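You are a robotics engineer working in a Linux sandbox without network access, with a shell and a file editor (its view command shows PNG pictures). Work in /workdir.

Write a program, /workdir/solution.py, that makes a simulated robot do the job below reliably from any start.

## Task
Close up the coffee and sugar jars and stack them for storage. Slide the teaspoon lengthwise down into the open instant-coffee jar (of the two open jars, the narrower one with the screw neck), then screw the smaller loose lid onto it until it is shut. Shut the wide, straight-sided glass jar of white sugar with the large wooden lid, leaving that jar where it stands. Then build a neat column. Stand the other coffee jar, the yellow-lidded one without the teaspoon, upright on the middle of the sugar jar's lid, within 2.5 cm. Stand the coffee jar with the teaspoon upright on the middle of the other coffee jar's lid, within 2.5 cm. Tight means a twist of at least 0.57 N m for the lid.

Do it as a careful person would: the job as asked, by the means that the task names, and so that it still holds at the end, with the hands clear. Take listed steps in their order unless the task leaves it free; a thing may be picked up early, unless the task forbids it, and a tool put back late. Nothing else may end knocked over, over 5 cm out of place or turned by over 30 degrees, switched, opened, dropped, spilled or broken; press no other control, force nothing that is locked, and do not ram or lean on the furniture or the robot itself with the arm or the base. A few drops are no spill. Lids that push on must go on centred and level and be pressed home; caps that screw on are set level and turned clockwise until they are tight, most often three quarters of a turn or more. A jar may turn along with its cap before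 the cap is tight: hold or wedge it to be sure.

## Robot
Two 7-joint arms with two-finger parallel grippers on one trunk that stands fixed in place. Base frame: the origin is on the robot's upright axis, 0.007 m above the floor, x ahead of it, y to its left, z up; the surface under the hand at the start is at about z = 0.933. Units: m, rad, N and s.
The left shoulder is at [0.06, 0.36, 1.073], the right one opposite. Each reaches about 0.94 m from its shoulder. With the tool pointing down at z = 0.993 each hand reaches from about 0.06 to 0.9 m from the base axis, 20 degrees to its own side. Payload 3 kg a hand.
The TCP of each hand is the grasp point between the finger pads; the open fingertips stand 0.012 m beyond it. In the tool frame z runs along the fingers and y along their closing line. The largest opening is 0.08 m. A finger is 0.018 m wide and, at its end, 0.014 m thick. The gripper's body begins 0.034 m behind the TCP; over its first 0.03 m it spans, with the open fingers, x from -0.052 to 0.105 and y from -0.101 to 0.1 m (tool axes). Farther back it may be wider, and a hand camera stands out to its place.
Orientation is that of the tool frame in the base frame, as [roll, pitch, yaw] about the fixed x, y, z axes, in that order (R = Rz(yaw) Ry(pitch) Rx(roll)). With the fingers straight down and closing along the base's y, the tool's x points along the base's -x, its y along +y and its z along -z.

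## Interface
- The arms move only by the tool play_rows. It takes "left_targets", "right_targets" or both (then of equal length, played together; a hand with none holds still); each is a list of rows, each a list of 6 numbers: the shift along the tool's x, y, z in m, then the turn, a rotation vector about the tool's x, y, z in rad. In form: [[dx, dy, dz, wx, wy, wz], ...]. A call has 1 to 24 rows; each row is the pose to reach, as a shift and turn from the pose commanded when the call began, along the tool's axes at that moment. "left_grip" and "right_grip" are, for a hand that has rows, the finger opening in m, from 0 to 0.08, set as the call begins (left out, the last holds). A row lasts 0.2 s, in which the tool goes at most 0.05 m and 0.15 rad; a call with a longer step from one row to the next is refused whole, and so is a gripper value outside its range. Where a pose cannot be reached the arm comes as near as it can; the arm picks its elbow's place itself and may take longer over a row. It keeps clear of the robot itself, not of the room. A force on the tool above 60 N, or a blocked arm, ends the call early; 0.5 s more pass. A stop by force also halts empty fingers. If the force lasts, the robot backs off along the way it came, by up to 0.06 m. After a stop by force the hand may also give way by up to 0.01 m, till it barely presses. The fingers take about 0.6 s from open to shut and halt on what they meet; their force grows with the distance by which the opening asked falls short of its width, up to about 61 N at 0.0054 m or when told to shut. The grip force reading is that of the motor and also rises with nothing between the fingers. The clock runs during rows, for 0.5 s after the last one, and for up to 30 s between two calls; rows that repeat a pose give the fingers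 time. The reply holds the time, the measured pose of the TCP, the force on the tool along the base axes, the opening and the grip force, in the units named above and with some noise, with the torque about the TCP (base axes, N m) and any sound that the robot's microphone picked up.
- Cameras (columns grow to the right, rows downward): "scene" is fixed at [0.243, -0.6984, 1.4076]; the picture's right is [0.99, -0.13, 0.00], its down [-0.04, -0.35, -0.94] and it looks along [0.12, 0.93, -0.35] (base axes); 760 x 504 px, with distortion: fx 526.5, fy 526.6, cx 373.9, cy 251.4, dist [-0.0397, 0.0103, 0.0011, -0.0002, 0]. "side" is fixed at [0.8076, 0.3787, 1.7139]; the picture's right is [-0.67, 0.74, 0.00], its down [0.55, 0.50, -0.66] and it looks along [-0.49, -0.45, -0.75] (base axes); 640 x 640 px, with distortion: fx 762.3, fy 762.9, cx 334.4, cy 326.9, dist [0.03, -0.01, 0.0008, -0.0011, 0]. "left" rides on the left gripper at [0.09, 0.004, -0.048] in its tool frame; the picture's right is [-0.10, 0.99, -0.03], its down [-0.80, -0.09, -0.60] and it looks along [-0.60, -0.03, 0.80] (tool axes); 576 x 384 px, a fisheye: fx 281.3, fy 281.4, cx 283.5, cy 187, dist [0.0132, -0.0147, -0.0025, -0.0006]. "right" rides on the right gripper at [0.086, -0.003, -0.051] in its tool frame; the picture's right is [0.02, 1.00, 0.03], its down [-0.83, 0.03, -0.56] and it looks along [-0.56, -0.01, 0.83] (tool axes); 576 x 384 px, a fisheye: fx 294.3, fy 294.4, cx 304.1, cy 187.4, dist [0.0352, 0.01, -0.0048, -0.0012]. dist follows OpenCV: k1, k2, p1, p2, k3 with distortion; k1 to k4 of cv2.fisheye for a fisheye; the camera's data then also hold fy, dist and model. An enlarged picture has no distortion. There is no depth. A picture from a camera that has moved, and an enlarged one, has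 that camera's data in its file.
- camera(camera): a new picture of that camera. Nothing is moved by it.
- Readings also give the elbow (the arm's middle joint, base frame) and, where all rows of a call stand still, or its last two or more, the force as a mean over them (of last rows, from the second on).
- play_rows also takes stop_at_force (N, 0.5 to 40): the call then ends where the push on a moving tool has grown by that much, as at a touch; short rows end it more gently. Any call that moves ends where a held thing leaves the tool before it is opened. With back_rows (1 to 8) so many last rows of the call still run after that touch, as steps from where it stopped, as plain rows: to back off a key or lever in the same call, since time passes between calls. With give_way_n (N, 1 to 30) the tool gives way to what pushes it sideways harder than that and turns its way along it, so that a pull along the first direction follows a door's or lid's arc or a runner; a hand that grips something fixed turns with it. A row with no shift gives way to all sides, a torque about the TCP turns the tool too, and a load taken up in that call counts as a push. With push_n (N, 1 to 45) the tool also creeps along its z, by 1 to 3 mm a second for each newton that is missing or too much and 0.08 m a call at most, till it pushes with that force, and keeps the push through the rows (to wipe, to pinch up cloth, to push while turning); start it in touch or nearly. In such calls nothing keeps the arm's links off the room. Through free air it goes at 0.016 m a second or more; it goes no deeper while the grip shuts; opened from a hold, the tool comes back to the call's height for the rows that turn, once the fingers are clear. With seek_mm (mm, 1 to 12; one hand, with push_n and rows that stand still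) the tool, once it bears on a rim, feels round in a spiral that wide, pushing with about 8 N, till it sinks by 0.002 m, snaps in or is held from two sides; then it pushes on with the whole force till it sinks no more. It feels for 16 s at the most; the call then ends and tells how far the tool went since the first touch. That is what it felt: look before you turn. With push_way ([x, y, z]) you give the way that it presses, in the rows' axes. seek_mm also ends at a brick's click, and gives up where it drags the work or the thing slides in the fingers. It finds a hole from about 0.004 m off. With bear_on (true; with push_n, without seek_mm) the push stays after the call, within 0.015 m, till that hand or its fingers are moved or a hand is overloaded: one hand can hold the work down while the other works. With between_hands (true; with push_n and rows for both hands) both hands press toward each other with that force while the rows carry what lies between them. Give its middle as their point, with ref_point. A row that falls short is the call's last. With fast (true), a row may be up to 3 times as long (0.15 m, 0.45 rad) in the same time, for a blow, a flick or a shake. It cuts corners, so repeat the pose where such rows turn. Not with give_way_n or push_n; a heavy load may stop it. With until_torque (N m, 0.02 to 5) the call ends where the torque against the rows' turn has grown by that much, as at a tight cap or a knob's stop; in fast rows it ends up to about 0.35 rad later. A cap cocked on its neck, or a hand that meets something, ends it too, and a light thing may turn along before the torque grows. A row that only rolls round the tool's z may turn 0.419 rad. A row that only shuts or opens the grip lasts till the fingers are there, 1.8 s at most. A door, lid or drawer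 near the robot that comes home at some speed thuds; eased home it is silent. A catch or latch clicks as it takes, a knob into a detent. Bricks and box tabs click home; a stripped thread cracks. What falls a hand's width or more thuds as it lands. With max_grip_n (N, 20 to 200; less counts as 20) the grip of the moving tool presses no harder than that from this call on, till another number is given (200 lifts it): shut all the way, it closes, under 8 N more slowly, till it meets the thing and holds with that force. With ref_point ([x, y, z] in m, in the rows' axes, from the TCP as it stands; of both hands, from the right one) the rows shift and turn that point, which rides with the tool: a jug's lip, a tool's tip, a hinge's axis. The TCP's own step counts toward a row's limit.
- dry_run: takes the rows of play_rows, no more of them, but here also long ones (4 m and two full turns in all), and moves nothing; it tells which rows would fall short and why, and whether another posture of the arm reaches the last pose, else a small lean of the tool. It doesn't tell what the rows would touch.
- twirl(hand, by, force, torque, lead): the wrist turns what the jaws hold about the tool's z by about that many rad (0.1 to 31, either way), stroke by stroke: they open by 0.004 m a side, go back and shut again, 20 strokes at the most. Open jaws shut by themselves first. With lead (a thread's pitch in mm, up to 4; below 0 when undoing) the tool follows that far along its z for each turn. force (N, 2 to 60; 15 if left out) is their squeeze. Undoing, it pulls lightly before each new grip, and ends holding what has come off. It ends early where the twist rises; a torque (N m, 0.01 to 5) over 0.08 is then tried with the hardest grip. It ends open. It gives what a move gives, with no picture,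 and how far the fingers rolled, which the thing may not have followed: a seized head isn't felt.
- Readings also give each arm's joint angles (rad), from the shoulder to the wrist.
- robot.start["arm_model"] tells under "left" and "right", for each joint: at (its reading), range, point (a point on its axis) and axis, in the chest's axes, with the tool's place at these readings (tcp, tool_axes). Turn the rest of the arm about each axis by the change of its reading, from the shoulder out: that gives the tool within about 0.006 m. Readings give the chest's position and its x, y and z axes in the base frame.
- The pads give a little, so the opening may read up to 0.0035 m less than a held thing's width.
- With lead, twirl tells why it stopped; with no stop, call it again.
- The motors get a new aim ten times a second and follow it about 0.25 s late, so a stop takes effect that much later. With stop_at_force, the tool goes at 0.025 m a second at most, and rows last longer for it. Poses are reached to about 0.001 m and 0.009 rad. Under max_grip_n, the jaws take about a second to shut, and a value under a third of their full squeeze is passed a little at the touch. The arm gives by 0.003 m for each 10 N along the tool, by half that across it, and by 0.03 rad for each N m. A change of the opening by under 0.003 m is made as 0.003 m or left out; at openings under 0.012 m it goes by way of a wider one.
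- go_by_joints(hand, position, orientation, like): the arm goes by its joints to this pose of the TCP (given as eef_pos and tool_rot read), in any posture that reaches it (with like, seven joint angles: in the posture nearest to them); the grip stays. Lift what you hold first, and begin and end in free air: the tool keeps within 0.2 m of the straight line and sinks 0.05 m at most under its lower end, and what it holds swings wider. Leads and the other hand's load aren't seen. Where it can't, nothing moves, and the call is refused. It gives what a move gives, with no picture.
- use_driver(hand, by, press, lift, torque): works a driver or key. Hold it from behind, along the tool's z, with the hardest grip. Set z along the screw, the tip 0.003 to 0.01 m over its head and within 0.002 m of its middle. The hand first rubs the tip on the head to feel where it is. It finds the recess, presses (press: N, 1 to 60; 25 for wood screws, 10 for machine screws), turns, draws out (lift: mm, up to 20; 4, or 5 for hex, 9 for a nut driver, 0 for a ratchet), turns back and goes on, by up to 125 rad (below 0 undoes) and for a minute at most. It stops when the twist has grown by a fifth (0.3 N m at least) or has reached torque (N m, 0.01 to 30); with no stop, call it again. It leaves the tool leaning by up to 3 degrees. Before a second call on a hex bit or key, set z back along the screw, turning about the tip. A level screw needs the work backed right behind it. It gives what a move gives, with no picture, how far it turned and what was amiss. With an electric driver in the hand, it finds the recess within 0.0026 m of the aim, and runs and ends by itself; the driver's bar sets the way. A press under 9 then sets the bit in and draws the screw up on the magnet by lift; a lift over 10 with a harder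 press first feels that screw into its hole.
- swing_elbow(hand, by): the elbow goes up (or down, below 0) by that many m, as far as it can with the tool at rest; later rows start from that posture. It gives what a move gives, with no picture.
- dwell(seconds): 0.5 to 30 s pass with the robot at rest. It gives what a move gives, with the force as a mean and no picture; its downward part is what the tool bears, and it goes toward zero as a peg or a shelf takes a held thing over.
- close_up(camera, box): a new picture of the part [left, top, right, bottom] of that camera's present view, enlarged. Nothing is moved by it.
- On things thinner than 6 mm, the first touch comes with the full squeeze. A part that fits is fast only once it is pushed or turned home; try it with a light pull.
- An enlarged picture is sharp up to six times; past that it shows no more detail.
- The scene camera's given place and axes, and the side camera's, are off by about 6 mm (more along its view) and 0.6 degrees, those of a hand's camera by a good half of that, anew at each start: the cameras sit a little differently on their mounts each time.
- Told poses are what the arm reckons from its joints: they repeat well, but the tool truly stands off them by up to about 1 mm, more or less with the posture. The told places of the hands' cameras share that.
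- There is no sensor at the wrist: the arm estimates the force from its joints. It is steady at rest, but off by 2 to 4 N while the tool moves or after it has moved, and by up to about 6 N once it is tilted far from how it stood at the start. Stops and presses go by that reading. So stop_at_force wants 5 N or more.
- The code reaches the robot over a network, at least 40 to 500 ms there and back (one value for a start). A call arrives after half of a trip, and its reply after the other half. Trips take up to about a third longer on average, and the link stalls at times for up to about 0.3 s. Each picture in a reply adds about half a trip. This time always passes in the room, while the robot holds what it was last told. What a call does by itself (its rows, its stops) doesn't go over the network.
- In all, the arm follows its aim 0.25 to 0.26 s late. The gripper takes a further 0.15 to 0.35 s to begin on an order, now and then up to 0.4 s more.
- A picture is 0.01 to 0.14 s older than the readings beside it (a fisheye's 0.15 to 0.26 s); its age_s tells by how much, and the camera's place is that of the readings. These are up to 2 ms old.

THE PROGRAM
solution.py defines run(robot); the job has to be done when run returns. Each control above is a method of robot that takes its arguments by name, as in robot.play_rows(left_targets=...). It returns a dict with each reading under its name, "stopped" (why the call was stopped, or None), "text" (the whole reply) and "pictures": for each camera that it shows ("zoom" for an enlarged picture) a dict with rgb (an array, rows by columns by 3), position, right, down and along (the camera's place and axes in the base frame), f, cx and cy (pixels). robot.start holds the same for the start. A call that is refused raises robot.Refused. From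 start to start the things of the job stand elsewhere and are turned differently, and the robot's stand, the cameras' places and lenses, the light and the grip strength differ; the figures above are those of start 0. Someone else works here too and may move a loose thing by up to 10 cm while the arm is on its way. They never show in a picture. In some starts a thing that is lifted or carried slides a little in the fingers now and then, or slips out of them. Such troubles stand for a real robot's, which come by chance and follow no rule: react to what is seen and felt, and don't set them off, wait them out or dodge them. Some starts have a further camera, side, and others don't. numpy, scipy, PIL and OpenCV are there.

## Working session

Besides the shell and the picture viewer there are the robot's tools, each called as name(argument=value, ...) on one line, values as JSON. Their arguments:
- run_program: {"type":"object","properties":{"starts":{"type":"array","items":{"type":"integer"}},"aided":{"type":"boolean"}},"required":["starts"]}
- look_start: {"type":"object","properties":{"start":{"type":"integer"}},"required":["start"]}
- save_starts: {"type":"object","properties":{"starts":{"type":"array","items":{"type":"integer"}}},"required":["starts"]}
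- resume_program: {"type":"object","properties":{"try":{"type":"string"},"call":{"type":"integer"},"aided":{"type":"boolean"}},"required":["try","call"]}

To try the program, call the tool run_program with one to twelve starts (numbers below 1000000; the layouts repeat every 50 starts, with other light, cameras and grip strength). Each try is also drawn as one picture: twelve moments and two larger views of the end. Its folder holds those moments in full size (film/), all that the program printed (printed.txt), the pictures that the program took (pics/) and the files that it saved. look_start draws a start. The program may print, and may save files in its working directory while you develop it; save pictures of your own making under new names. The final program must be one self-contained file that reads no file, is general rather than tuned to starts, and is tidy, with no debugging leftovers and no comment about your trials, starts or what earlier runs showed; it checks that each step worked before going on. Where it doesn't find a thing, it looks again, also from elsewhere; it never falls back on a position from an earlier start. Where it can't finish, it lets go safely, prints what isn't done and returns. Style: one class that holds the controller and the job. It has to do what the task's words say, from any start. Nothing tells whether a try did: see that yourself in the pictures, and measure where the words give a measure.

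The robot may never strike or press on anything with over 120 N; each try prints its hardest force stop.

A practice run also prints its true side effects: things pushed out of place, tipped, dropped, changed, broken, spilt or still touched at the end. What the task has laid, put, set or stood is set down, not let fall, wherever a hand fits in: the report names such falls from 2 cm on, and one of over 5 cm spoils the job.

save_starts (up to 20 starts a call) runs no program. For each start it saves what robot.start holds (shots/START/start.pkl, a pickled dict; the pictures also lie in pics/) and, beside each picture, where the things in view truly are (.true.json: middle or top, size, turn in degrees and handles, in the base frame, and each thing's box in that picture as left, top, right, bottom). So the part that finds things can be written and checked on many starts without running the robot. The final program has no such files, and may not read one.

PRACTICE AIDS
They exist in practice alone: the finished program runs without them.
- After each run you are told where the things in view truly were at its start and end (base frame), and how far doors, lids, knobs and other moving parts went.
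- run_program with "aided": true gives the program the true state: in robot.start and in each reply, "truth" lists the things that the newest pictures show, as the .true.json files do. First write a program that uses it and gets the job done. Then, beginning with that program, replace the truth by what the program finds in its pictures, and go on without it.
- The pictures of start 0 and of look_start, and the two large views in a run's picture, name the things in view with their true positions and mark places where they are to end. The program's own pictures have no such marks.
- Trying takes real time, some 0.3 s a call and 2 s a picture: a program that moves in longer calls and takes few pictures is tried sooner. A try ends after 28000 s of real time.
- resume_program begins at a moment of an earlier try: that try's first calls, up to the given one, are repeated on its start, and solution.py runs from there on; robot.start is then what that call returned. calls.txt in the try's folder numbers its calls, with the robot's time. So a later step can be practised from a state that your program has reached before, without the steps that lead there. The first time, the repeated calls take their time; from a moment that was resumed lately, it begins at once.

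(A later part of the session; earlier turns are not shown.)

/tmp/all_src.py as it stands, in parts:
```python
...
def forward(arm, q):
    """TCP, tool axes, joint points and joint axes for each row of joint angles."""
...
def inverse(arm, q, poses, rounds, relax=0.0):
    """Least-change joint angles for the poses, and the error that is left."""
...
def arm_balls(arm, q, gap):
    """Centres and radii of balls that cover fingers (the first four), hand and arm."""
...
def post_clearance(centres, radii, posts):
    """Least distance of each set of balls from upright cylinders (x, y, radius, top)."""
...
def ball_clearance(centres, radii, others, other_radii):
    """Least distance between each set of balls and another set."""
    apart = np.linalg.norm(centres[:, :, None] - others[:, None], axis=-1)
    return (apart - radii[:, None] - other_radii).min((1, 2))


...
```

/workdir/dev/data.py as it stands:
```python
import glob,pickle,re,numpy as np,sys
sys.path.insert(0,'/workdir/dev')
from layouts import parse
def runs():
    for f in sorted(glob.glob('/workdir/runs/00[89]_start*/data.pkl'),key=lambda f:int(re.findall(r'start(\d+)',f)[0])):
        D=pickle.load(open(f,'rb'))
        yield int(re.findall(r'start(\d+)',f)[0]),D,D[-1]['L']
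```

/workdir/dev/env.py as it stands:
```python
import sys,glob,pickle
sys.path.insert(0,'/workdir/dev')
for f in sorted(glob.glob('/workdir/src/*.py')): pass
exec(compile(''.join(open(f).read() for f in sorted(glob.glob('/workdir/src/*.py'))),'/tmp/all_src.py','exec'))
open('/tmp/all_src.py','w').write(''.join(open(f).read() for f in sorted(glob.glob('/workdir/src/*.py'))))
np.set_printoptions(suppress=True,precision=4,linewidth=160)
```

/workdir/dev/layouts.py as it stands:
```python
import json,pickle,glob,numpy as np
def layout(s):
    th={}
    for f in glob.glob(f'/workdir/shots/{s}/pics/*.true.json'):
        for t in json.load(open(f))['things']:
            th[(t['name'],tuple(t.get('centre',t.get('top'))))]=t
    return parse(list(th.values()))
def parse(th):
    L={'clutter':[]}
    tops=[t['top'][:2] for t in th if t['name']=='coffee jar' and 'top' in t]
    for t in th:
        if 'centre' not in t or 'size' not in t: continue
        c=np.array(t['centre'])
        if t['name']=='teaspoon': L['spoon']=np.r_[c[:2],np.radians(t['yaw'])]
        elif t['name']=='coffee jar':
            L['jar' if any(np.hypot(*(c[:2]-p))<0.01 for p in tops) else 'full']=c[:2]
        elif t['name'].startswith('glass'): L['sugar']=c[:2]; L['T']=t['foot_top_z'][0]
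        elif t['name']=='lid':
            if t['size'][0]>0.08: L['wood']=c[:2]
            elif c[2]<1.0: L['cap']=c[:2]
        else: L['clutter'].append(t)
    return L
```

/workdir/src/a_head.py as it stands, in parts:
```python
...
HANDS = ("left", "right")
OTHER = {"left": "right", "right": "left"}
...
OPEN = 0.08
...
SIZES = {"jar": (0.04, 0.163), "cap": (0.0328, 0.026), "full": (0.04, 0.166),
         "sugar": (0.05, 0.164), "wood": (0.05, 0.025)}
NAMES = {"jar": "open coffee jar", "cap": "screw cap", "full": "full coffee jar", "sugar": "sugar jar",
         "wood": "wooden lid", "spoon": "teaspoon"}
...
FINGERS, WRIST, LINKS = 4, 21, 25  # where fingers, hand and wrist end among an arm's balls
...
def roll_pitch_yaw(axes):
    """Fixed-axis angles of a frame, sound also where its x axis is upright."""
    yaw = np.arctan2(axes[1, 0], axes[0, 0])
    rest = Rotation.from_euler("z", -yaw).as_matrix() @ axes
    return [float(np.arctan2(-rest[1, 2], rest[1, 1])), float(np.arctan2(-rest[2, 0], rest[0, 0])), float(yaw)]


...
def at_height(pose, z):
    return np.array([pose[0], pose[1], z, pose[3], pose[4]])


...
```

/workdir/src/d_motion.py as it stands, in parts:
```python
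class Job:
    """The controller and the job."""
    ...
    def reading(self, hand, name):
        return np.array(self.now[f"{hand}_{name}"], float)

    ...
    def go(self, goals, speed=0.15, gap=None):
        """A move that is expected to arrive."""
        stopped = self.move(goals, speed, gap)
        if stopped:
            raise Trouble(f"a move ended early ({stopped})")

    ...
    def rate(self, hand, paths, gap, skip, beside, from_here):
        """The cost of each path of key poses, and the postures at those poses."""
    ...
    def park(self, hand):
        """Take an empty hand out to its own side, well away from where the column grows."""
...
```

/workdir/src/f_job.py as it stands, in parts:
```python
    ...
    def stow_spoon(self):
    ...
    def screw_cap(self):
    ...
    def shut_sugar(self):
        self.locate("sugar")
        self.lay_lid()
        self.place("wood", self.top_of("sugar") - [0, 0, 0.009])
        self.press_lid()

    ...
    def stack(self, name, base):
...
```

```bash
cd /workdir && sed -n 1,175p runs/010_start0/printed.txt | cut -c1-150
```

```text
      ~ spoon [ 0.359 -0.008  0.94 ] yaw 153 tilt 0 z [0.933 0.947]
      ~ sugar [ 0.551 -0.052  1.015] yaw -87 tilt 0 z [0.933 1.097]
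      ~ wood [ 0.33  -0.113  0.945] yaw -89 tilt 0 z [0.933 0.958]
      ~ jar [0.372 0.174 1.014] yaw -62 tilt 0 z [0.933 1.096]
      ~ full [0.546 0.127 1.014] yaw -154 tilt 0 z [0.933 1.096]
  plan look: best 0.03 ok 1/1 cpu 0
  plan park an arm: best 0.20 ok 2/4 cpu 0
1 2s go_by_ r [ 0.3597 -0.501   1.3899] h151 t0 F[ 0.2 -0.1  2.2] Tz 0.25 g 0.0799  
2 3s go_by_ l [0.3971 0.2795 1.3825] h180 t20 F[-1.   0.1  0.2] Tz -0.03 g 0.0799  
3 0s camera   
  plan look: best 0.07 ok 1/1 cpu 0
  plan park an arm: best 0.07 ok 4/4 cpu 0
4 5s go_by_ l [0.3599 0.5    1.3902] h209 t0 F[-0.5  0.5  0.5] Tz -0.02 g 0.0799  
5 6s go_by_ r [ 0.398  -0.2799  1.3821] h180 t20 F[-1.3 -0.5  4. ] Tz 0.16 g 0.0799  
6 0s camera   
== spoon
  plan take the teaspoon: best 4.40 ok 28/42 cpu 0
7 9s go_by_ r [ 0.3638 -0.0103  1.2535] h153 t-15 F[ 0.9 -1.6  1. ] Tz 0.14 g 0.0799  
      ~ cap [0.539 0.237 0.946] yaw -94 tilt 0 z [0.933 0.959]
8 13s play_r r [ 0.3638 -0.0108  1.0067] h153 t-15 F[0.8 0.7 1.6] Tz 0.25 g 0.0355  
9 15s play_r r [ 0.3645 -0.0104  0.9585] h153 t-15 F[ 0.  -0.5  2.1] Tz 0.19 g 0.0355  
10 17s play_r r [ 0.3637 -0.0103  0.9467] h153 t-15 F[ 0.6 -0.1  2.9] Tz 0.16 g 0.0355 STOP stopped in row 8 (right hand): the force on the tool chang
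  felt table -0.0002104047046436186
11 18s play_r r [ 0.3641 -0.0102  0.948 ] h153 t-15 F[ 0.8 -0.6  1.4] Tz 0.09 g 0.0355  
12 21s play_r r [ 0.364  -0.0102  0.948 ] h153 t-15 F[ 0.8 -0.6  1.4] Tz 0.06 g 0.0058  
13 23s play_r r [ 0.3633 -0.0108  1.0067] h153 t-15 F[ 1.1 -1.1  0.1] Tz 0.07 g 0.0058  
      ~ spoon [ 0.359 -0.008  0.999] yaw 153 tilt 0 z [0.991 1.006] in r [7. 1. 6.]
14 26s play_r r [ 0.3641 -0.0107  1.2531] h153 t-15 F[0.7 1.  0.8] Tz 0.0 g 0.0058  
      ~ spoon [ 0.359 -0.008  1.245] yaw 153 tilt 0 z [1.238 1.252] in r [8. 0. 6.]
  plan hand the teaspoon over: best 0.29 ok 47/144 cpu 1
15 29s go_by_ r [0.3929 0.0742 1.2825] h240 t-55 F[-0.9  1.5 -2. ] Tz 0.01 g 0.0058  
      ~ spoon [0.393 0.075 1.273] yaw -120 tilt 40 z [1.222 1.323] in r [7. 0. 6.]
16 31s go_by_ l [0.4662 0.2001 1.3895] h240 t50 F[1.4 4.7 0.1] Tz 0.25 g 0.0799  
      ~ spoon [0.394 0.075 1.273] yaw -120 tilt 40 z [1.223 1.323] in r [ 7. -0.  7.]
17 34s play_r l [0.42   0.1197 1.3132] h240 t50 F[1.8 4.1 0. ] Tz 0.0 g 0.0348  
18 36s play_r l [0.4201 0.12   1.3132] h240 t50 F[1.5 4.1 0.1] Tz -0.01 g 0.0084  
      ~ spoon [0.394 0.075 1.273] yaw -121 tilt 40 z [1.223 1.323] in l [ 3.  0. 66.] in r [ 7. -0.  7.]
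19 37s play_r l [0.4201 0.12   1.3131] h240 t50 F[1.7 4.1 0. ] Tz -0.01 g 0.0084 | r [0.3931 0.0742 1.2829] h240 t-55 F[ 1.4  0.8 -0.8] Tz 0.24 g 0.03
20 39s play_r r [0.3516 0.0027 1.3397] h240 t-55 F[-0.6  0.7 -1.4] Tz -0.04 g 0.0348  
  plan put the teaspoon in: best 0.09 ok 12/12 cpu 1
  plan park an arm: best 0.34 ok 2/4 cpu 1
21 42s go_by_ r [ 0.3595 -0.5003  1.383 ] h151 t0 F[ 0.  -0.6  2.2] Tz 0.09 g 0.0348  
22 44s go_by_ l [0.3721 0.1737 1.3163] h240 t0 F[-0.4 -0.6 -0.7] Tz 0.01 g 0.0084  
      ~ spoon [0.371 0.172 1.25 ] yaw 149 tilt 90 z [1.18 1.32] in l [ 2.  0. 66.]
23 46s play_r l [0.3725 0.1745 1.2508] h240 t0 F[-0.6  1.3  0.4] Tz -0.01 g 0.0084  
      ~ spoon [0.371 0.172 1.185] yaw 156 tilt 90 z [1.115 1.255] in l [ 3. -0. 66.]
24 50s play_r l [0.3727 0.1742 1.1676] h240 t0 F[-0.4  0.6  0.3] Tz -0.03 g 0.0084  
      ~ spoon [0.371 0.172 1.102] yaw 156 tilt 90 z [1.032 1.171] in l [ 3.  0. 66.]
25 54s play_r l [0.3721 0.1739 1.0843] h240 t0 F[-0.3  1.   1.2] Tz 0.11 g 0.0084  
      ~ spoon [0.371 0.172 1.018] yaw 156 tilt 90 z [0.948 1.088] in l [ 2. -0. 66.]
26 56s play_r l [0.3722 0.1741 1.0856] h240 t0 F[-1.4  1.5  3.9] Tz 0.1 g 0.0127  
      ~ spoon [0.367 0.174 1.   ] yaw -131 tilt 67 z [0.933 1.067] in l [ 3.  4. 86.]
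27 58s play_r l [0.3719 0.1745 1.1244] h240 t0 F[-0.5  0.6 -0.1] Tz 0.02 g 0.0134  
28 60s play_r l [0.3714 0.174  1.2511] h240 t0 F[-0.3  0.3 -0.6] Tz 0.02 g 0.0134  
== cap
  plan take the screw cap: best 4.13 ok 3/24 cpu 1
29 63s go_by_ l [0.4544 0.1946 1.259 ] h150 t-0 F[-0.8  1.1 -0.3] Tz -0.05 g 0.0134  
30 66s go_by_ l [0.5392 0.2371 1.2532] h420 t-0 F[-1.2  0.3  0.3] Tz 0.01 g 0.0134  
31 70s play_r l [0.539  0.2368 1.0206] h60 t0 F[-0.4  1.   0.4] Tz 0.05 g 0.0799  
32 73s play_r l [0.5392 0.2367 0.9512] h60 t0 F[-0.4 -0.1  0.4] Tz 0.07 g 0.0799  
33 74s play_r l [0.5392 0.2368 0.951 ] h60 t0 F[-0.5  0.   0.3] Tz 0.06 g 0.0646  
34 77s play_r l [0.5387 0.2372 1.0212] h60 t0 F[-0.9  0.2 -1.2] Tz -0.05 g 0.0646  
      ~ cap [0.539 0.237 1.016] yaw -94 tilt 0 z [1.003 1.029] in l [-0.  0.  5.]
35 79s play_r l [0.5387 0.2373 1.2526] h60 t0 F[-1.1  1.9 -0.4] Tz 0.09 g 0.0646  
      ~ cap [0.539 0.238 1.247] yaw -94 tilt 0 z [1.234 1.26 ] in l [ 1. -0.  6.]
  plan screw the cap on: best 0.12 ok 12/32 cpu 1
36 84s go_by_ l [0.3721 0.1742 1.2537] h195 t0 F[-0.3  0.7  0.1] Tz -0.07 g 0.0646  
      ~ cap [0.372 0.174 1.248] yaw 41 tilt 0 z [1.235 1.261] in l [ 0. -0.  6.]
37 86s play_r l [0.3718 0.1747 1.1457] h195 t0 F[-1.4  1.   1.3] Tz 0.08 g 0.0646  
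      ~ cap [0.372 0.175 1.14 ] yaw 41 tilt 0 z [1.127 1.153] in l [-0.  0.  6.]
38 87s play_r l [0.372  0.1741 1.1238] h195 t0 F[-0.7  1.6  1.1] Tz 0.0 g 0.0646  
      ~ cap [0.372 0.174 1.118] yaw 41 tilt 0 z [1.105 1.131] in l [ 0. -0.  6.]
39 90s play_r l [0.3724 0.1742 1.0948] h195 t0 F[-0.9  2.3  0.4] Tz 0.03 g 0.0646 STOP stopped in row 14 (left hand): the force on the tool changed by
      ~ spoon [0.368 0.174 1.   ] yaw -131 tilt 67 z [0.933 1.067] in l [ 4.  1. 95.]
      ~ jar [0.373 0.174 1.014] yaw -62 tilt 0 z [0.933 1.096] in l [-1. -0. 81.]
      ~ cap [0.373 0.174 1.089] yaw 41 tilt 0 z [1.076 1.102] in l [-1. -0.  6.]
40 91s play_r l [0.3724 0.1742 1.0947] h195 t0 F[-2.3  3.2  7.1] Tz 0.02 g 0.0646  
41 95s play_r l [0.3724 0.1741 1.0936] h111 t-0 F[-3.3 -0.1  8. ] Tz 0.05 g 0.0646  
      ~ cap [0.373 0.174 1.088] yaw -43 tilt 0 z [1.075 1.101] in l [-0.  1.  6.]
42 98s play_r l [0.3726 0.174  1.0926] h21 t-0 F[-2.   2.3  7.7] Tz 0.01 g 0.0646  
      ~ cap [0.373 0.174 1.087] yaw -133 tilt 0 z [1.074 1.1  ] in l [0. 0. 6.]
43 102s play_r l [0.3726 0.1739 1.0917] h-57 t0 F[-1.5  0.3  6.6] Tz -0.03 g 0.0646  
      ~ jar [0.373 0.174 1.014] yaw -63 tilt 0 z [0.933 1.096] in l [ 0. -1. 78.]
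      ~ cap [0.373 0.174 1.086] yaw 149 tilt 0 z [1.073 1.1  ] in l [ 0. -0.  6.]
44 104s play_r l [0.3717 0.1736 1.126 ] h-57 t0 F[-0.4  1.2 -4.6] Tz 0.02 g 0.0643  
      ~ spoon [0.367 0.173 1.034] yaw -131 tilt 67 z [0.967 1.102] in l [-2.  4. 92.]
      ~ jar [0.372 0.174 1.048] yaw -62 tilt 0 z [0.967 1.13 ] in l [-0. -1. 78.]
      ~ cap [0.372 0.174 1.121] yaw 149 tilt 0 z [1.108 1.134] in l [-0. -0.  5.]
45 106s play_r l [0.3718 0.1739 1.3356] h-57 t0 F[-1.4  1.4 -4. ] Tz 0.05 g 0.0643  
      ~ spoon [0.367 0.174 1.244] yaw -131 tilt 67 z [1.177 1.311] in l [-3.  4. 92.]
      ~ jar [0.372 0.174 1.258] yaw -62 tilt 0 z [1.177 1.34 ] in l [-0. -0. 78.]
      ~ cap [0.372 0.174 1.33 ] yaw 149 tilt 0 z [1.317 1.343] in l [ 0. -0.  6.]
  plan hold the jar with both hands: best 0.20 ok 42/72 cpu 2
46 110s play_r l [0.3964 0.0268 1.3353] h14 t0 F[-0.7  1.8 -4.1] Tz -0.09 g 0.0643  
      ~ spoon [0.395 0.023 1.244] yaw -59 tilt 67 z [1.177 1.311] in l [-3.  3. 91.]
      ~ jar [0.397 0.027 1.258] yaw 9 tilt 0 z [1.176 1.34 ] in l [ 0.  0. 77.]
      ~ cap [0.396 0.027 1.33 ] yaw -139 tilt 0 z [1.317 1.343] in l [-0. -0.  5.]
47 113s play_r l [ 0.4197 -0.1199  1.3359] h86 t0 F[-0.2  1.4 -4.6] Tz 0.06 g 0.0643  
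      ~ spoon [ 0.423 -0.123  1.244] yaw 13 tilt 67 z [1.177 1.312] in l [-3.  4. 92.]
      ~ jar [ 0.42  -0.12   1.258] yaw 81 tilt 0 z [1.177 1.34 ] in l [-0.  1. 78.]
      ~ cap [ 0.42  -0.12   1.331] yaw -67 tilt 0 z [1.317 1.344] in l [-0.  0.  5.]
48 117s go_by_ r [ 0.4939 -0.2469  1.2483] h300 t-90 F[-1.1  3.2  1.7] Tz 0.18 g 0.0348  
      ~ spoon [ 0.424 -0.123  1.244] yaw 12 tilt 67 z [1.177 1.312] in l [-3.  4. 92.]
49 120s play_r r [ 0.4239 -0.1257  1.2483] h300 t-90 F[0.3 2.3 0.6] Tz 0.18 g 0.0797  
      ~ spoon [ 0.424 -0.123  1.244] yaw 13 tilt 67 z [1.177 1.312] in l [-3.  4. 92.] in r [ 4. -1.  2.]
50 122s play_r r [ 0.4236 -0.1258  1.2481] h300 t-90 F[-0.2  2.6  0.9] Tz 0.2 g 0.0746  
      ~ spoon [ 0.424 -0.123  1.244] yaw 12 tilt 67 z [1.177 1.311] in l [-3.  4. 92.] in r [ 4. -2.  2.]
51 123s play_r l [ 0.4203 -0.1202  1.3359] h84 t0 F[-0.1  0.4 -3.7] Tz 0.14 g 0.0643 | r [ 0.4237 -0.1259  1.248 ] h300 t-90 F[0.3 2.6 0.7] Tz 0.17 g 
      ~ cap [ 0.421 -0.12   1.33 ] yaw -69 tilt 0 z [1.317 1.344] in l [0. 1. 6.] in r [-82.  -0.   7.]
52 124s play_r l [ 0.4205 -0.1203  1.3359] h82 t0 F[-0.6 -0.1 -3.3] Tz 0.13 g 0.0643 | r [ 0.4238 -0.1259  1.248 ] h300 t-90 F[0.7 2.5 0.8] Tz 0.17 g 
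      ~ cap [ 0.421 -0.12   1.33 ] yaw -71 tilt 0 z [1.317 1.344] in l [0. 0. 6.] in r [-82.  -0.   7.]
53 125s play_r l [ 0.4205 -0.1204  1.3358] h79 t0 F[-1.1  0.3 -2.8] Tz 0.14 g 0.0643 | r [ 0.4238 -0.126   1.248 ] h300 t-90 F[0.9 2.4 0.7] Tz 0.17 g 
      ~ spoon [ 0.424 -0.123  1.244] yaw 13 tilt 67 z [1.177 1.311] in l [-2.  4. 92.] in r [ 4. -2.  2.]
      ~ cap [ 0.421 -0.12   1.33 ] yaw -74 tilt 0 z [1.317 1.344] in l [0. 0. 6.] in r [-82.  -0.   7.]
54 126s play_r l [ 0.4201 -0.1199  1.3357] h77 t0 F[ 0.1 -0.4 -2.9] Tz 0.14 g 0.0643 | r [ 0.4236 -0.1258  1.248 ] h300 t-90 F[0.4 3.1 0.3] Tz 0.17 g 
      ~ spoon [ 0.424 -0.123  1.244] yaw 12 tilt 67 z [1.177 1.311] in l [-2.  5. 92.] in r [ 4. -2.  2.]
      ~ cap [ 0.42 -0.12  1.33] yaw -76 tilt 0 z [1.317 1.343] in l [-0. -0.  6.] in r [-82.   1.   7.]
55 126s play_r l [ 0.4205 -0.1202  1.3358] h75 t0 F[-0.7 -0.4 -3.5] Tz 0.1 g 0.0643 | r [ 0.4238 -0.1259  1.2481] h300 t-90 F[0.6 2.9 0.1] Tz 0.13 g 0
      ~ cap [ 0.421 -0.12   1.33 ] yaw -78 tilt 0 z [1.317 1.344] in l [0. 0. 6.] in r [-82.  -0.   7.]
56 127s play_r l [ 0.4201 -0.1202  1.3358] h72 t0 F[ 0.4 -0.3 -3.6] Tz 0.19 g 0.0643 | r [ 0.4235 -0.1258  1.2481] h300 t-90 F[ 0.5  2.6 -0.2] Tz 0.15
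      ~ cap [ 0.42 -0.12  1.33] yaw -81 tilt 0 z [1.317 1.343] in l [ 0. -0.  6.] in r [-82.   0.   7.]
57 128s play_r l [ 0.4203 -0.1204  1.3357] h70 t0 F[-0.1  0.4 -3.4] Tz 0.16 g 0.0643 | r [ 0.4237 -0.126   1.248 ] h300 t-90 F[ 0.7  2.3 -0.1] Tz 0.17
      ~ spoon [ 0.424 -0.123  1.244] yaw 13 tilt 67 z [1.177 1.311] in l [-1.  5. 92.] in r [ 4. -2.  2.]
      ~ cap [ 0.42 -0.12  1.33] yaw -83 tilt 0 z [1.317 1.343] in l [ 0. -0.  6.] in r [-82.   1.   7.]
58 129s play_r l [ 0.4205 -0.1205  1.3357] h68 t0 F[-0.3  0.1 -3.5] Tz 0.14 g 0.0643 | r [ 0.4238 -0.126   1.248 ] h300 t-90 F[ 1.2  2.4 -0.1] Tz 0.18
      ~ cap [ 0.421 -0.12   1.33 ] yaw -85 tilt 0 z [1.317 1.343] in l [1. 0. 6.] in r [-82.  -0.   7.]
59 130s play_r l [ 0.4209 -0.1207  1.3354] h66 t0 F[-0.4  0.  -4.1] Tz 0.52 g 0.0643 | r [ 0.424  -0.1261  1.248 ] h299 t-90 F[ 1.4  2.9 -0.3] Tz -0.1
      ~ spoon [ 0.424 -0.123  1.244] yaw 12 tilt 67 z [1.177 1.312] in l [-1.  4. 91.] in r [ 4. -2.  3.]
      ~ jar [ 0.421 -0.12   1.258] yaw 80 tilt 0 z [1.177 1.34 ] in l [ 0.  0. 77.] in r [-10.  -0.   7.]
      ~ cap [ 0.421 -0.121  1.33 ] yaw -87 tilt 0 z [1.317 1.343] in l [-0.  0.  5.] in r [-82.   0.   6.]
60 131s play_r l [ 0.421  -0.12    1.3357] h64 t0 F[ 1.1 -0.3 -4.3] Tz 1.28 g 0.0643 | r [ 0.4242 -0.1261  1.2479] h298 t-90 F[ 0.1  3.2 -0.1] Tz -0.9
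      ~ spoon [ 0.424 -0.123  1.244] yaw 10 tilt 67 z [1.177 1.311] in l [-1.  4. 92.] in r [ 4. -1.  3.]
      ~ jar [ 0.421 -0.12   1.258] yaw 78 tilt 0 z [1.176 1.34 ] in l [ 0.  0. 78.] in r [-10.  -0.   7.]
      ~ cap [ 0.421 -0.12   1.33 ] yaw -89 tilt 0 z [1.317 1.343] in l [0. 0. 6.] in r [-82.   0.   7.]
61 132s play_r l [ 0.4205 -0.1203  1.3359] h63 t0 F[-0.3  0.4 -3.9] Tz 0.09 g 0.0643 | r [ 0.4231 -0.1258  1.2481] h300 t-90 F[ 0.4  1.7 -0.6] Tz 0.3 
      ~ spoon [ 0.424 -0.123  1.244] yaw 9 tilt 67 z [1.177 1.312] in l [-1.  5. 92.] in r [ 4. -2.  2.]
      ~ jar [ 0.42  -0.12   1.258] yaw 77 tilt 0 z [1.177 1.34 ] in l [ 0. -0. 78.] in r [-10.  -0.   7.]
      ~ cap [ 0.421 -0.12   1.33 ] yaw -90 tilt 0 z [1.317 1.344] in l [0. 0. 6.] in r [-82.  -1.   6.]
62 135s play_r r [ 0.4936 -0.2476  1.2478] h300 t-90 F[-1.1  4.   0.8] Tz 0.24 g 0.0799  
      ~ jar [ 0.42  -0.12   1.258] yaw 78 tilt 0 z [1.176 1.34 ] in l [ 0. -0. 78.]
  plan park an arm: best 0.33 ok 2/4 cpu 2
63 139s go_by_ r [ 0.3599 -0.4997  1.383 ] h151 t0 F[-0.5  0.  -0.4] Tz -0.01 g 0.0799  
      ~ jar [ 0.42  -0.12   1.259] yaw 78 tilt 0 z [1.177 1.34 ] in l [ 0. -0. 77.]
      ~ cap [ 0.42  -0.12   1.331] yaw -90 tilt 0 z [1.317 1.344] in l [ 0. -0.  5.]
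64 142s play_r l [0.3722 0.1743 1.3357] h63 t0 F[-0.9  0.3 -3.4] Tz -0.02 g 0.0643  
      ~ spoon [0.376 0.172 1.244] yaw 9 tilt 67 z [1.177 1.311] in l [-0.  5. 92.]
      ~ jar [0.372 0.174 1.258] yaw 78 tilt 0 z [1.176 1.34 ] in l [-0.  0. 78.]
      ~ cap [0.372 0.174 1.33 ] yaw -90 tilt 0 z [1.317 1.343] in l [-0. -0.  6.]
65 145s play_r l [0.372  0.1738 1.1258] h63 t0 F[-1.1  0.2 -3.5] Tz 0.14 g 0.0643  
      ~ spoon [0.375 0.171 1.034] yaw 9 tilt 67 z [0.967 1.102] in l [-1.  4. 92.]
      ~ jar [0.372 0.174 1.048] yaw 77 tilt 0 z [0.966 1.13 ] in l [ 0.  0. 78.]
      ~ cap [0.372 0.174 1.12 ] yaw -90 tilt 0 z [1.107 1.133] in l [ 0. -0.  6.]
66 146s play_r l [0.3725 0.1741 1.1025] h63 t0 F[-0.7  0.4 -2.5] Tz 0.08 g 0.0643  
      ~ spoon [0.376 0.171 1.011] yaw 9 tilt 67 z [0.943 1.078] in l [-1.  5. 91.]
      ~ jar [0.372 0.174 1.025] yaw 77 tilt 0 z [0.943 1.107] in l [-0. -0. 78.]
      ~ cap [0.372 0.174 1.097] yaw -90 tilt 0 z [1.084 1.11 ] in l [-0. -0.  6.]
67 148s play_r l [0.3721 0.1737 1.0921] h63 t0 F[-0.8  1.1 -2.8] Tz 0.11 g 0.0643 STOP stopped in row 7 (left hand): the force on the tool changed by 
      ~ spoon [0.376 0.171 1.   ] yaw 9 tilt 67 z [0.933 1.068] in l [-1.  5. 92.]
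      ~ jar [0.372 0.174 1.014] yaw 77 tilt 0 z [0.933 1.096] in l [ 0. -0. 78.]
      ~ cap [0.372 0.174 1.086] yaw -90 tilt 0 z [1.073 1.1  ] in l [ 0. -0.  6.]
68 150s play_r l [0.3722 0.1737 1.0921] h63 t0 F[-0.8  1.1  0.3] Tz 0.11 g 0.0799  
      ~ spoon [0.375 0.171 1.   ] yaw 9 tilt 67 z [0.933 1.068] in l [-1.  4. 92.]
69 152s play_r l [0.3714 0.1735 1.2532] h63 t0 F[-0.9  1.9 -1. ] Tz -0.02 g 0.0799  
== sugar
  plan take the wooden lid: best 13.66 ok 19/156 cpu 2
70 154s go_by_ l [ 0.2602 -0.0429  1.2548] h-45 t45 F[1.8 2.3 0.1] Tz -0.27 g 0.0799  
71 157s go_by_ r [ 0.4006 -0.1829  1.2553] h135 t45 F[0.5 0.4 1.8] Tz 0.17 g 0.0799  
72 160s play_r l [ 0.2792 -0.0624  1.024 ] h-45 t45 F[0.5 2.4 1.8] Tz -0.26 g 0.0451 | r [ 0.3802 -0.1628  1.024 ] h135 t45 F[0.3 0.1 0.4] Tz 0.28 g 0
73 163s play_r l [ 0.2794 -0.0624  0.9539] h-45 t45 F[0.8 2.6 1.7] Tz -0.09 g 0.0451 | r [ 0.3807 -0.1634  0.9544] h135 t45 F[0.5 0.1 1.2] Tz 0.22 g 0
74 165s play_r l [ 0.2885 -0.0724  0.9537] h-45 t45 F[-7.8 12.2  0.9] Tz -0.1 g 0.0454 | r [ 0.3716 -0.1546  0.9555] h135 t45 F[ 9.3 -9.5  0.8] Tz 0.1
      ~ wood [ 0.33  -0.114  0.946] yaw -89 tilt 1 z [0.933 0.96 ] in l [36.  0. 47.] in r [35. -1. 48.]
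75 166s play_r l [ 0.2892 -0.0725  0.9827] h-45 t45 F[-8.1 11.9 -0.1] Tz -0.16 g 0.0456 | r [ 0.3716 -0.1543  0.9855] h135 t45 F[ 8.6 -8.1 -0.6] Tz 0.
      ~ wood [ 0.331 -0.114  0.976] yaw -89 tilt 1 z [0.961 0.99 ] in l [37. -0. 46.] in r [34. -0. 47.]
76 170s play_r l [ 0.2893 -0.0735  1.1693] h-45 t45 F[-8.4 11.5 -0.8] Tz -0.33 g 0.0456 | r [ 0.3719 -0.1553  1.1699] h135 t45 F[10.1 -8.3  0. ] Tz 0.
      ~ wood [ 0.33  -0.114  1.161] yaw -89 tilt 1 z [1.148 1.174] in l [35. -0. 46.] in r [36. -0. 48.]
```

View /workdir/runs/010_start0/film.png

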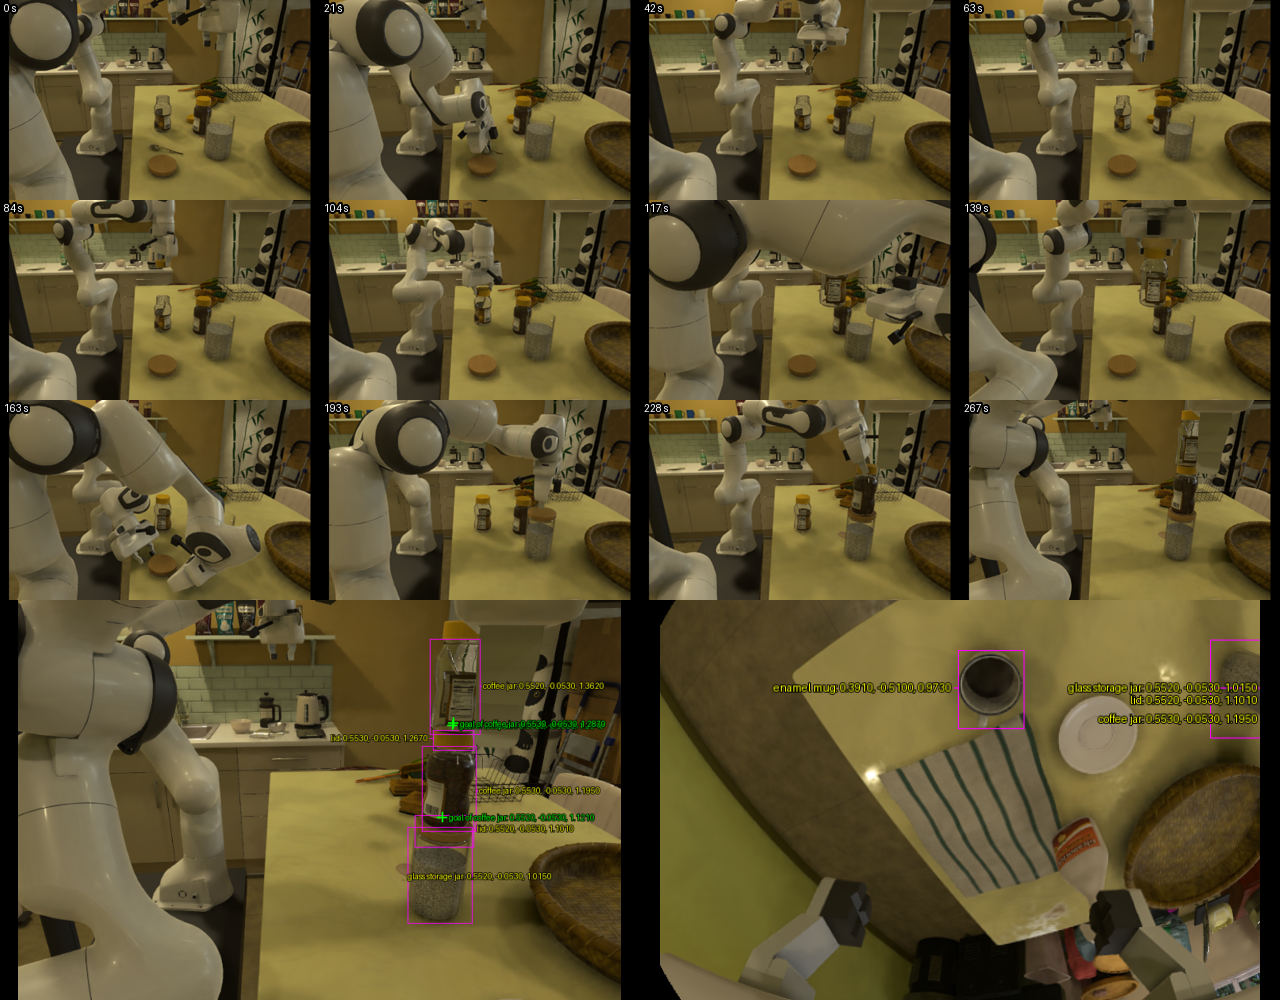

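```bash
cd /workdir && cat > dev/fake.py <<'EOF'
exec(open('/workdir/dev/env.py').read())
from layouts import layout
import time,sys
class FakeRobot:
    class Refused(Exception): pass
    def __init__(s,st): s.start=st
class Fake(Job):
    def __init__(s,k,shift=None):
        st=pickle.load(open(f'/workdir/shots/{k}/start.pkl','rb'))
        super().__init__(FakeRobot(st)); s.L=L=layout(k); s.log=[]; s.calls=0
        if 'cap' not in L: L['cap']=L['full']+[0,0.12]
        if shift: shift(L)
        s.set_table(L['T'])
        for n in NAMES: s.place(n,np.r_[L[n][:2],L['T']])
        s.spoon_yaw=L['spoon'][2]
        s.cl=1
    def set_table(s,T):
        try: s.table=T
        except AttributeError: s.state[12]=T
    if not hasattr(Job,'top_of'):
        def top_of(s,name): return s.things[name]+[0,0,SIZES[name][1]]
        def place(s,name,p): s.things[name]=np.array(p,float)
        def locate(s,name): pass
    def felt_table(s,d): pass
    def still_there(s,*a): return True
    def twist(s,h): pass
    def note(s,p,c):
        if 'park' not in p or c.min()>5: s.log.append((p,c.min()))
    def setq(s,h,q):
        tcp,tool,_,_=forward(s.arms[h],q[None]); s.now[h+'_joint angles']=q; s.now[h+'_eef_pos']=tcp[0]; s.now[h+'_tool_rot']=roll_pitch_yaw(tool[0])
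        c,r=arm_balls(s.arms[h],q[None],0.08)
        for t in s.L['clutter']:
            d=post_clearance(c,r,[(*t['centre'][:2],np.mean(sorted(t['size'])[:2])/2 if t['foot_top_z'][1]-s.table>0.1 else np.mean(sorted(t['size'])[1:])/2,t['foot_top_z'][1])])[0]
            if d<s.cl: s.cl=d; s.cln=(t['name'],s.log[-1][0] if s.log else '')
    def call(s,control,**a):
        s.calls+=1
        if control=='go_by_joints': s.setq(a['hand'],np.array(a['like']))
        elif control=='play_rows':
            for h in HANDS:
                if h+'_grip' in a: s.now[h+'_finger_gap']=a[h+'_grip']
                p0,R0=s.aim[h][:3].copy(),s.aim_axes[h]
                for row in a.get(h+'_targets',[]):
                    R=R0@Rotation.from_rotvec(row[3:]).as_matrix(); p=np.r_[p0+R0@row[:3],np.arctan2(R[0,1],-R[1,1]),np.arctan2(R[2,0],-R[2,2])]
                    q,m=inverse(s.arms[h],s.reading(h,'joint angles')[None],p[None],2); s.setq(h,q[0])
                    if m[0]>0.003: return {'stopped':None,'text':'out of reach'}
        return {'stopped':None,'text':''}
    def touch_down(s,hand,height,margin=0):
        s.go({hand:at_height(s.aim[hand],height)}); return 0
    def seize(s,hand,name,*a): s.held[hand]=name
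def one(k,shift=None):
    j=Fake(k,shift); res='ok'
    try:
        j.stow_spoon(); j.things.pop('spoon'); j.screw_cap(); j.things.pop('cap'); j.shut_sugar(); j.stack('full','wood'); j.stack('jar','full')
        for h in HANDS: j.park(h)
    except Trouble as e: res=str(e)
    return f"{k} {res} {[(p.split()[-1],round(float(c))) for p,c in j.log if c>4]} "+(f"clutter {j.cl:.3f} {j.cln}" if j.cl<0.04 else '')
if __name__=='__main__':
    from multiprocessing import Pool
    with Pool(2) as P:
        for r in P.imap(one,[int(a) for a in sys.argv[1:]] or range(40)): print(r,flush=True)
EOF
export OMP_NUM_THREADS=1 OPENBLAS_NUM_THREADS=1; time python3 dev/fake.py
```

```text
0 a move ended early (out of reach) [('teaspoon', 4), ('lid', 14)] 
1 no clear way to take the wooden lid [('lid', 100)] 
2 a move ended early (out of reach) [('teaspoon', 8), ('lid', 14)] clutter 0.029 ('saucer', 'take the wooden lid')
3 a move ended early (out of reach) [('lid', 15)] 
4 no clear way to put the teaspoon in [('in', 100)] 
5 no clear way to take the teaspoon [('teaspoon', 101)] 
6 ok [('lid', 15)] 
7 a move ended early (out of reach) [] 
8 a move ended early (out of reach) [('lid', 15)] 
9 no clear way to put the teaspoon in [('in', 100)] 
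10 no clear way to take the wooden lid [('lid', 101)] 
11 no clear way to take the screw cap [('cap', 100)] 
12 ok [('lid', 14)] 
13 no clear way to put the teaspoon in [('in', 100)] 
14 ok [('cap', 4), ('lid', 14)] clutter 0.018 ('saucer', 'take the wooden lid')
15 no clear way to take the wooden lid [('lid', 100)] 
16 no clear way to take the wooden lid [('lid', 100)] 
17 no clear way to put the teaspoon in [('in', 100)] 
18 no clear way to take the wooden lid [('lid', 109)] 
19 no clear way to take the wooden lid [('lid', 100)] 
20 ok [('lid', 18)] 
21 no clear way to take the screw cap [('cap', 100)] 
22 ok [('cap', 7), ('lid', 15)] 
23 ok [('lid', 14)] 
24 no clear way to take the screw cap [('cap', 100)] 
25 a move ended early (out of reach) [('cap', 5)] 
26 no clear way to screw the cap on [('cap', 7), ('on', 57)] 
27 no clear way to take the wooden lid [('cap', 5), ('lid', 100)] 
28 no clear way to take the wooden lid [('lid', 100)] 
29 no clear way to take the wooden lid [('teaspoon', 9), ('lid', 105)] 
30 ok [('lid', 18)] 
31 ok [('cap', 6), ('lid', 14)] 
32 ok [('lid', 14)] 
33 no clear way to take the screw cap [('cap', 100)] 
34 no clear way to take the wooden lid [('lid', 100)] 
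35 no clear way to take the wooden lid [('lid', 100)] 
36 no clear way to take the wooden lid [('lid', 55)] clutter 0.023 ('spray bottle', 'hold the jar with both hands')
37 ok [('cap', 8), ('lid', 14)] 
38 no clear way to put the teaspoon in [('in', 100)] 
39 no clear way to take the wooden lid [('lid', 100)] 
real	0m42.296s
user	1m19.021s
sys	0m2.828s
```

```bash
cd /workdir && cat > dev/why.py <<'EOF'
import sys; sys.path.insert(0,'/workdir/dev')
import fake; from fake import *
from collections import Counter
def terms(s,hand,q,gap,skip,beside):
    arm=s.arms[hand]; c,r=arm_balls(arm,q,gap); ob=[(*arm["points"][0][:2], 0.09, arm["points"][0][2] + 0.09)]
    t={'base':post_clearance(c[:,:LINKS],r[:LINKS],ob) if 0 else min(post_clearance(c[:,:WRIST],r[:WRIST],ob),post_clearance(c[:,WRIST:LINKS],r[WRIST:LINKS],ob)),'table':(c[:,WRIST:,2]-r[WRIST:]).min(1)-s.table,'cam':ball_clearance(c,r,s.fixed_cameras[None],0.07)}
    for n in SIZES:
        if n in s.things and n not in s.held.values():
            p=[(*s.things[n][:2],SIZES[n][0],s.top_of(n)[2])]; k=WRIST if n in skip else 0
            t[n]=post_clearance(c[:,k:],r[k:],p)
    if beside is not None: t['other']=ball_clearance(c,r,arm_balls(s.arms[OTHER[hand]],beside[None],gap)[0][:,4:],r[4:])
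    return {k:float(v[0]) for k,v in t.items()}
old=Job.plan
def plan(s,options,purpose,gap=OPEN,skip=(),from_here=()):
    try: return old(s,options,purpose,gap,skip,from_here)
    except Trouble:
        print('FAIL',purpose,{k:v[:2].round(2).tolist() for k,v in s.things.items()},s.held)
        for hand in HANDS:
            P=np.array([o[0][hand] for o in options if hand in o[0]],float)
            if not len(P): continue
            other=OTHER[hand]; beside=(s.reading(other,'joint angles') if other in s.held else s.rests.get(other)) if len(options[0][0])==1 else None
            cost,Q=s.rate(hand,P,gap,skip,beside,hand in from_here); C=Counter()
            for c,q,p in zip(cost,Q,P):
                why='ok' if c<50 else 'flight?'
                if c>=50:
                  for k in range(len(q)):
                    t=terms(s,hand,q[k:k+1],gap,skip,beside); m=min(t,key=t.get)
                    if t[m]<0.004: why=f'{m}@{k}'; break
                    if inverse(s.arms[hand],q[k:k+1],p[k:k+1],0)[1][0]>0.002: why=f'reach@{k}'; break
                C[why]+=1
            print('  ',hand,dict(C))
        raise
Job.plan=plan
for a in sys.argv[1:]: print(one(int(a)))
EOF
export OMP_NUM_THREADS=1 OPENBLAS_NUM_THREADS=1; python3 dev/why.py 1 4 5 9 10 11 13 15 16 21 24 26 33 36
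```

```text
FAIL take the wooden lid {'jar': [0.37, 0.08], 'full': [0.54, -0.03], 'sugar': [0.55, -0.23], 'wood': [0.32, -0.19]} {}
   left {'jar@0': 6, 'reach@0': 6, 'sugar@1': 18, 'reach@4': 8, 'ok': 42, 'jar@2': 36, 'jar@1': 24, 'reach@1': 6, 'reach@2': 8, 'reach@3': 2}
   right {'reach@1': 72, 'ok': 36, 'sugar@1': 36, 'sugar@2': 12}
1 no clear way to take the wooden lid [('lid', 100)] 
FAIL put the teaspoon in {'jar': [0.56, 0.15], 'cap': [0.65, 0.23], 'full': [0.69, 0.06], 'sugar': [0.67, -0.18], 'wood': [0.48, -0.16], 'spoon': [0.42, -0.02]} {'right': 'spoon'}
   right {'reach@0': 12}
4 no clear way to put the teaspoon in [('in', 100)] 
FAIL take the teaspoon {'jar': [0.41, 0.08], 'cap': [0.52, 0.14], 'full': [0.54, -0.09], 'sugar': [0.43, -0.17], 'wood': [0.29, -0.22], 'spoon': [0.32, 0.06]} {}
   left {'jar@1': 21}
   right {'jar@1': 18, 'reach@0': 3}
5 no clear way to take the teaspoon [('teaspoon', 101)] 
FAIL put the teaspoon in {'jar': [0.55, 0.27], 'cap': [0.72, 0.14], 'full': [0.72, 0.02], 'sugar': [0.63, -0.17], 'wood': [0.51, -0.18], 'spoon': [0.48, 0.08]} {'right': 'spoon'}
   right {'reach@0': 12}
9 no clear way to put the teaspoon in [('in', 100)] 
FAIL take the wooden lid {'jar': [0.31, 0.2], 'full': [0.49, -0.04], 'sugar': [0.36, -0.27], 'wood': [0.25, -0.13]} {}
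   left {'sugar@1': 12, 'full@1': 6, 'full@2': 18, 'ok': 90, 'reach@4': 10, 'jar@1': 18, 'reach@2': 2}
   right {'reach@1': 78, 'reach@0': 6, 'sugar@1': 72}
10 no clear way to take the wooden lid [('lid', 101)] 
FAIL take the screw cap {'jar': [0.61, 0.18], 'cap': [0.8, 0.22], 'full': [0.8, 0.1], 'sugar': [0.7, -0.26], 'wood': [0.6, -0.12]} {}
   left {'reach@0': 12}
   right {'reach@0': 12}
11 no clear way to take the screw cap [('cap', 100)] 
FAIL put the teaspoon in {'jar': [0.64, 0.04], 'cap': [0.69, 0.04], 'full': [0.69, -0.08], 'sugar': [0.73, -0.23], 'wood': [0.52, -0.24], 'spoon': [0.5, 0.13]} {'right': 'spoon'}
   right {'reach@0': 12}
13 no clear way to put the teaspoon in [('in', 100)] 
FAIL take the wooden lid {'jar': [0.35, 0.1], 'full': [0.56, -0.05], 'sugar': [0.46, -0.22], 'wood': [0.31, -0.19]} {}
   left {'jar@0': 12, 'sugar@1': 36, 'jar@1': 24, 'jar@2': 18, 'reach@2': 20, 'ok': 44, 'reach@3': 2}
   right {'reach@1': 72, 'reach@2': 12, 'sugar@1': 72}
15 no clear way to take the wooden lid [('lid', 100)] 
FAIL take the wooden lid {'jar': [0.27, 0.13], 'full': [0.55, 0.08], 'sugar': [0.44, -0.29], 'wood': [0.31, -0.17]} {}
   left {'jar@0': 12, 'sugar@1': 12, 'reach@4': 12, 'ok': 48, 'jar@4': 4, 'jar@2': 24, 'jar@1': 42, 'reach@5': 2}
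   right {'reach@1': 72, 'sugar@1': 84}
16 no clear way to take the wooden lid [('lid', 100)] 
FAIL take the screw cap {'jar': [0.43, 0.16], 'cap': [0.72, 0.16], 'full': [0.72, 0.04], 'sugar': [0.6, -0.02], 'wood': [0.46, -0.14]} {}
   left {'reach@0': 9, 'full@1': 3}
   right {'reach@0': 12}
21 no clear way to take the screw cap [('cap', 100)] 
FAIL take the screw cap {'jar': [0.61, 0.11], 'cap': [0.79, 0.09], 'full': [0.79, -0.03], 'sugar': [0.65, -0.12], 'wood': [0.5, -0.16]} {}
   left {'reach@0': 12}
   right {'reach@0': 12}
24 no clear way to take the screw cap [('cap', 100)] 
FAIL screw the cap on {'jar': [0.42, 0.17], 'cap': [0.53, 0.11], 'full': [0.53, -0.01], 'sugar': [0.37, -0.37], 'wood': [0.31, -0.2]} {'right': 'cap'}
   right {'reach@2': 21, 'reach@3': 8, 'reach@1': 1, 'reach@0': 2}
26 no clear way to screw the cap on [('cap', 7), ('on', 57)] 
FAIL take the screw cap {'jar': [0.45, 0.23], 'cap': [0.56, 0.19], 'full': [0.56, 0.07], 'sugar': [0.53, -0.14], 'wood': [0.33, -0.13]} {}
   left {'full@1': 5, 'jar@1': 5, 'jar@2': 1, 'reach@0': 1}
   right {'reach@0': 12}
33 no clear way to take the screw cap [('cap', 100)] 
FAIL take the wooden lid {'jar': [0.27, 0.02], 'full': [0.5, -0.04], 'sugar': [0.36, -0.26], 'wood': [0.28, -0.11]} {}
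   left {'full@2': 12, 'sugar@1': 6, 'full@1': 6, 'jar@1': 108, 'cam@0': 6, 'ok': 18}
   right {'reach@1': 72, 'sugar@1': 78, 'full@2': 6}
36 no clear way to take the wooden lid [('lid', 55)] clutter 0.023 ('spray bottle', 'hold the jar with both hands')
```

```bash
cd /workdir && cat > /tmp/t2.py <<'EOF'
import sys; sys.path.insert(0,'/workdir/dev')
from fake import *
j=Fake(0); arm=j.arms['left']
for q4 in (0.47,0.6,0.7,0.8,0.95,1.2,2.7,3.0):
    q=np.array([[0,0.5,0,q4,0,1.5,0]]); tcp,tool,P,A=forward(arm,q)
    print(q4,np.linalg.norm(P[0,4]-P[0,0]),np.linalg.norm(P[0,5]-P[0,1]),(P[0,5]-tcp[0])@tool[0])
print(arm['range'],arm['points'][:2])
from data import runs
for s,D,L in runs(): print(s,L.get('cap'),layout(s).get('cap'))
print([k for k in range(40) if 'cap' not in layout(k)])
EOF
python3 /tmp/t2.py; sed -i 's/except Trouble as e: res=str(e)/except Trouble as e:\n        import traceback; res=str(e)+" @"+" ".join(f"{f.name}:{f.line[:50]}" for f in traceback.extract_tb(e.__traceback__)[-2:-1])/' dev/fake.py; OMP_NUM_THREADS=1 python3 dev/fake.py 0 2 3 7 8 25
```

```text
0.47 0.7193619649864016 0.7193619649864016 [ 0.088   0.0001 -0.2069]
0.6 0.7177819278585931 0.7177819278585931 [ 0.088   0.0001 -0.2069]
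0.7 0.7145204579408354 0.7145204579408354 [ 0.088   0.0001 -0.2069]
0.8 0.70948863194933 0.70948863194933 [ 0.088   0.0001 -0.2069]
0.95 0.6986509566057924 0.6986509566057924 [ 0.088   0.0001 -0.2069]
1.2 0.6719836772333257 0.6719836772333257 [ 0.088   0.0001 -0.2069]
2.7 0.32118350990061734 0.32118350990061734 [ 0.088   0.0001 -0.2069]
3.0 0.22455272653084438 0.22455272653084424 [ 0.088   0.0001 -0.2069]
[[-2.8623  2.8623]
 [-1.7279  1.7279]
 [-2.8623  2.8623]
 [ 0.1047  3.0369]
 [-2.8623  2.8623]
 [-0.576   3.1241]
 [-3.6477  2.0769]] [[0.0599 0.3598 1.073 ]
 [0.0599 0.3598 1.073 ]]
0 [0.539 0.237] None
1 [0.556 0.155] [0.556 0.155]
3 [0.595 0.204] [0.595 0.204]
5 [0.519 0.14 ] [0.519 0.14 ]
7 [0.478 0.289] [0.478 0.289]
9 [0.669 0.199] None
10 [0.446 0.268] [0.446 0.268]
11 [0.76  0.265] None
13 [0.717 0.159] None
18 [0.468 0.3  ] [0.468 0.3  ]
20 [0.517 0.187] None
24 [0.76  0.168] None
29 [0.515 0.287] [0.515 0.287]
35 [0.542 0.132] [0.542 0.132]
[0, 2, 6, 8, 9, 11, 13, 14, 16, 17, 19, 20, 21, 24, 26, 31, 33, 34, 36, 38, 39]
0 a move ended early (out of reach) @lay_lid:self.go(hold(5, 0.05, 0.15)) [('teaspoon', 4), ('lid', 14)] 
2 a move ended early (out of reach) @lay_lid:self.go(hold(5, 0.05, 0.15)) [('teaspoon', 8), ('lid', 14)] clutter 0.029 ('saucer', 'take the wooden lid')
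3 a move ended early (out of reach) @lay_lid:self.go(hold(2, 0.012), 0.05) [('lid', 15)] 
7 a move ended early (out of reach) @screw_cap:self.go({hand: [x, y, *self.aim[hand][2:]]}) [] 
8 a move ended early (out of reach) @lay_lid:self.go(hold(5, 0.05, 0.15)) [('lid', 15)] 
25 a move ended early (out of reach) @screw_cap:self.go({hand: [x, y, *self.aim[hand][2:]]}) [('cap', 5)] 
```

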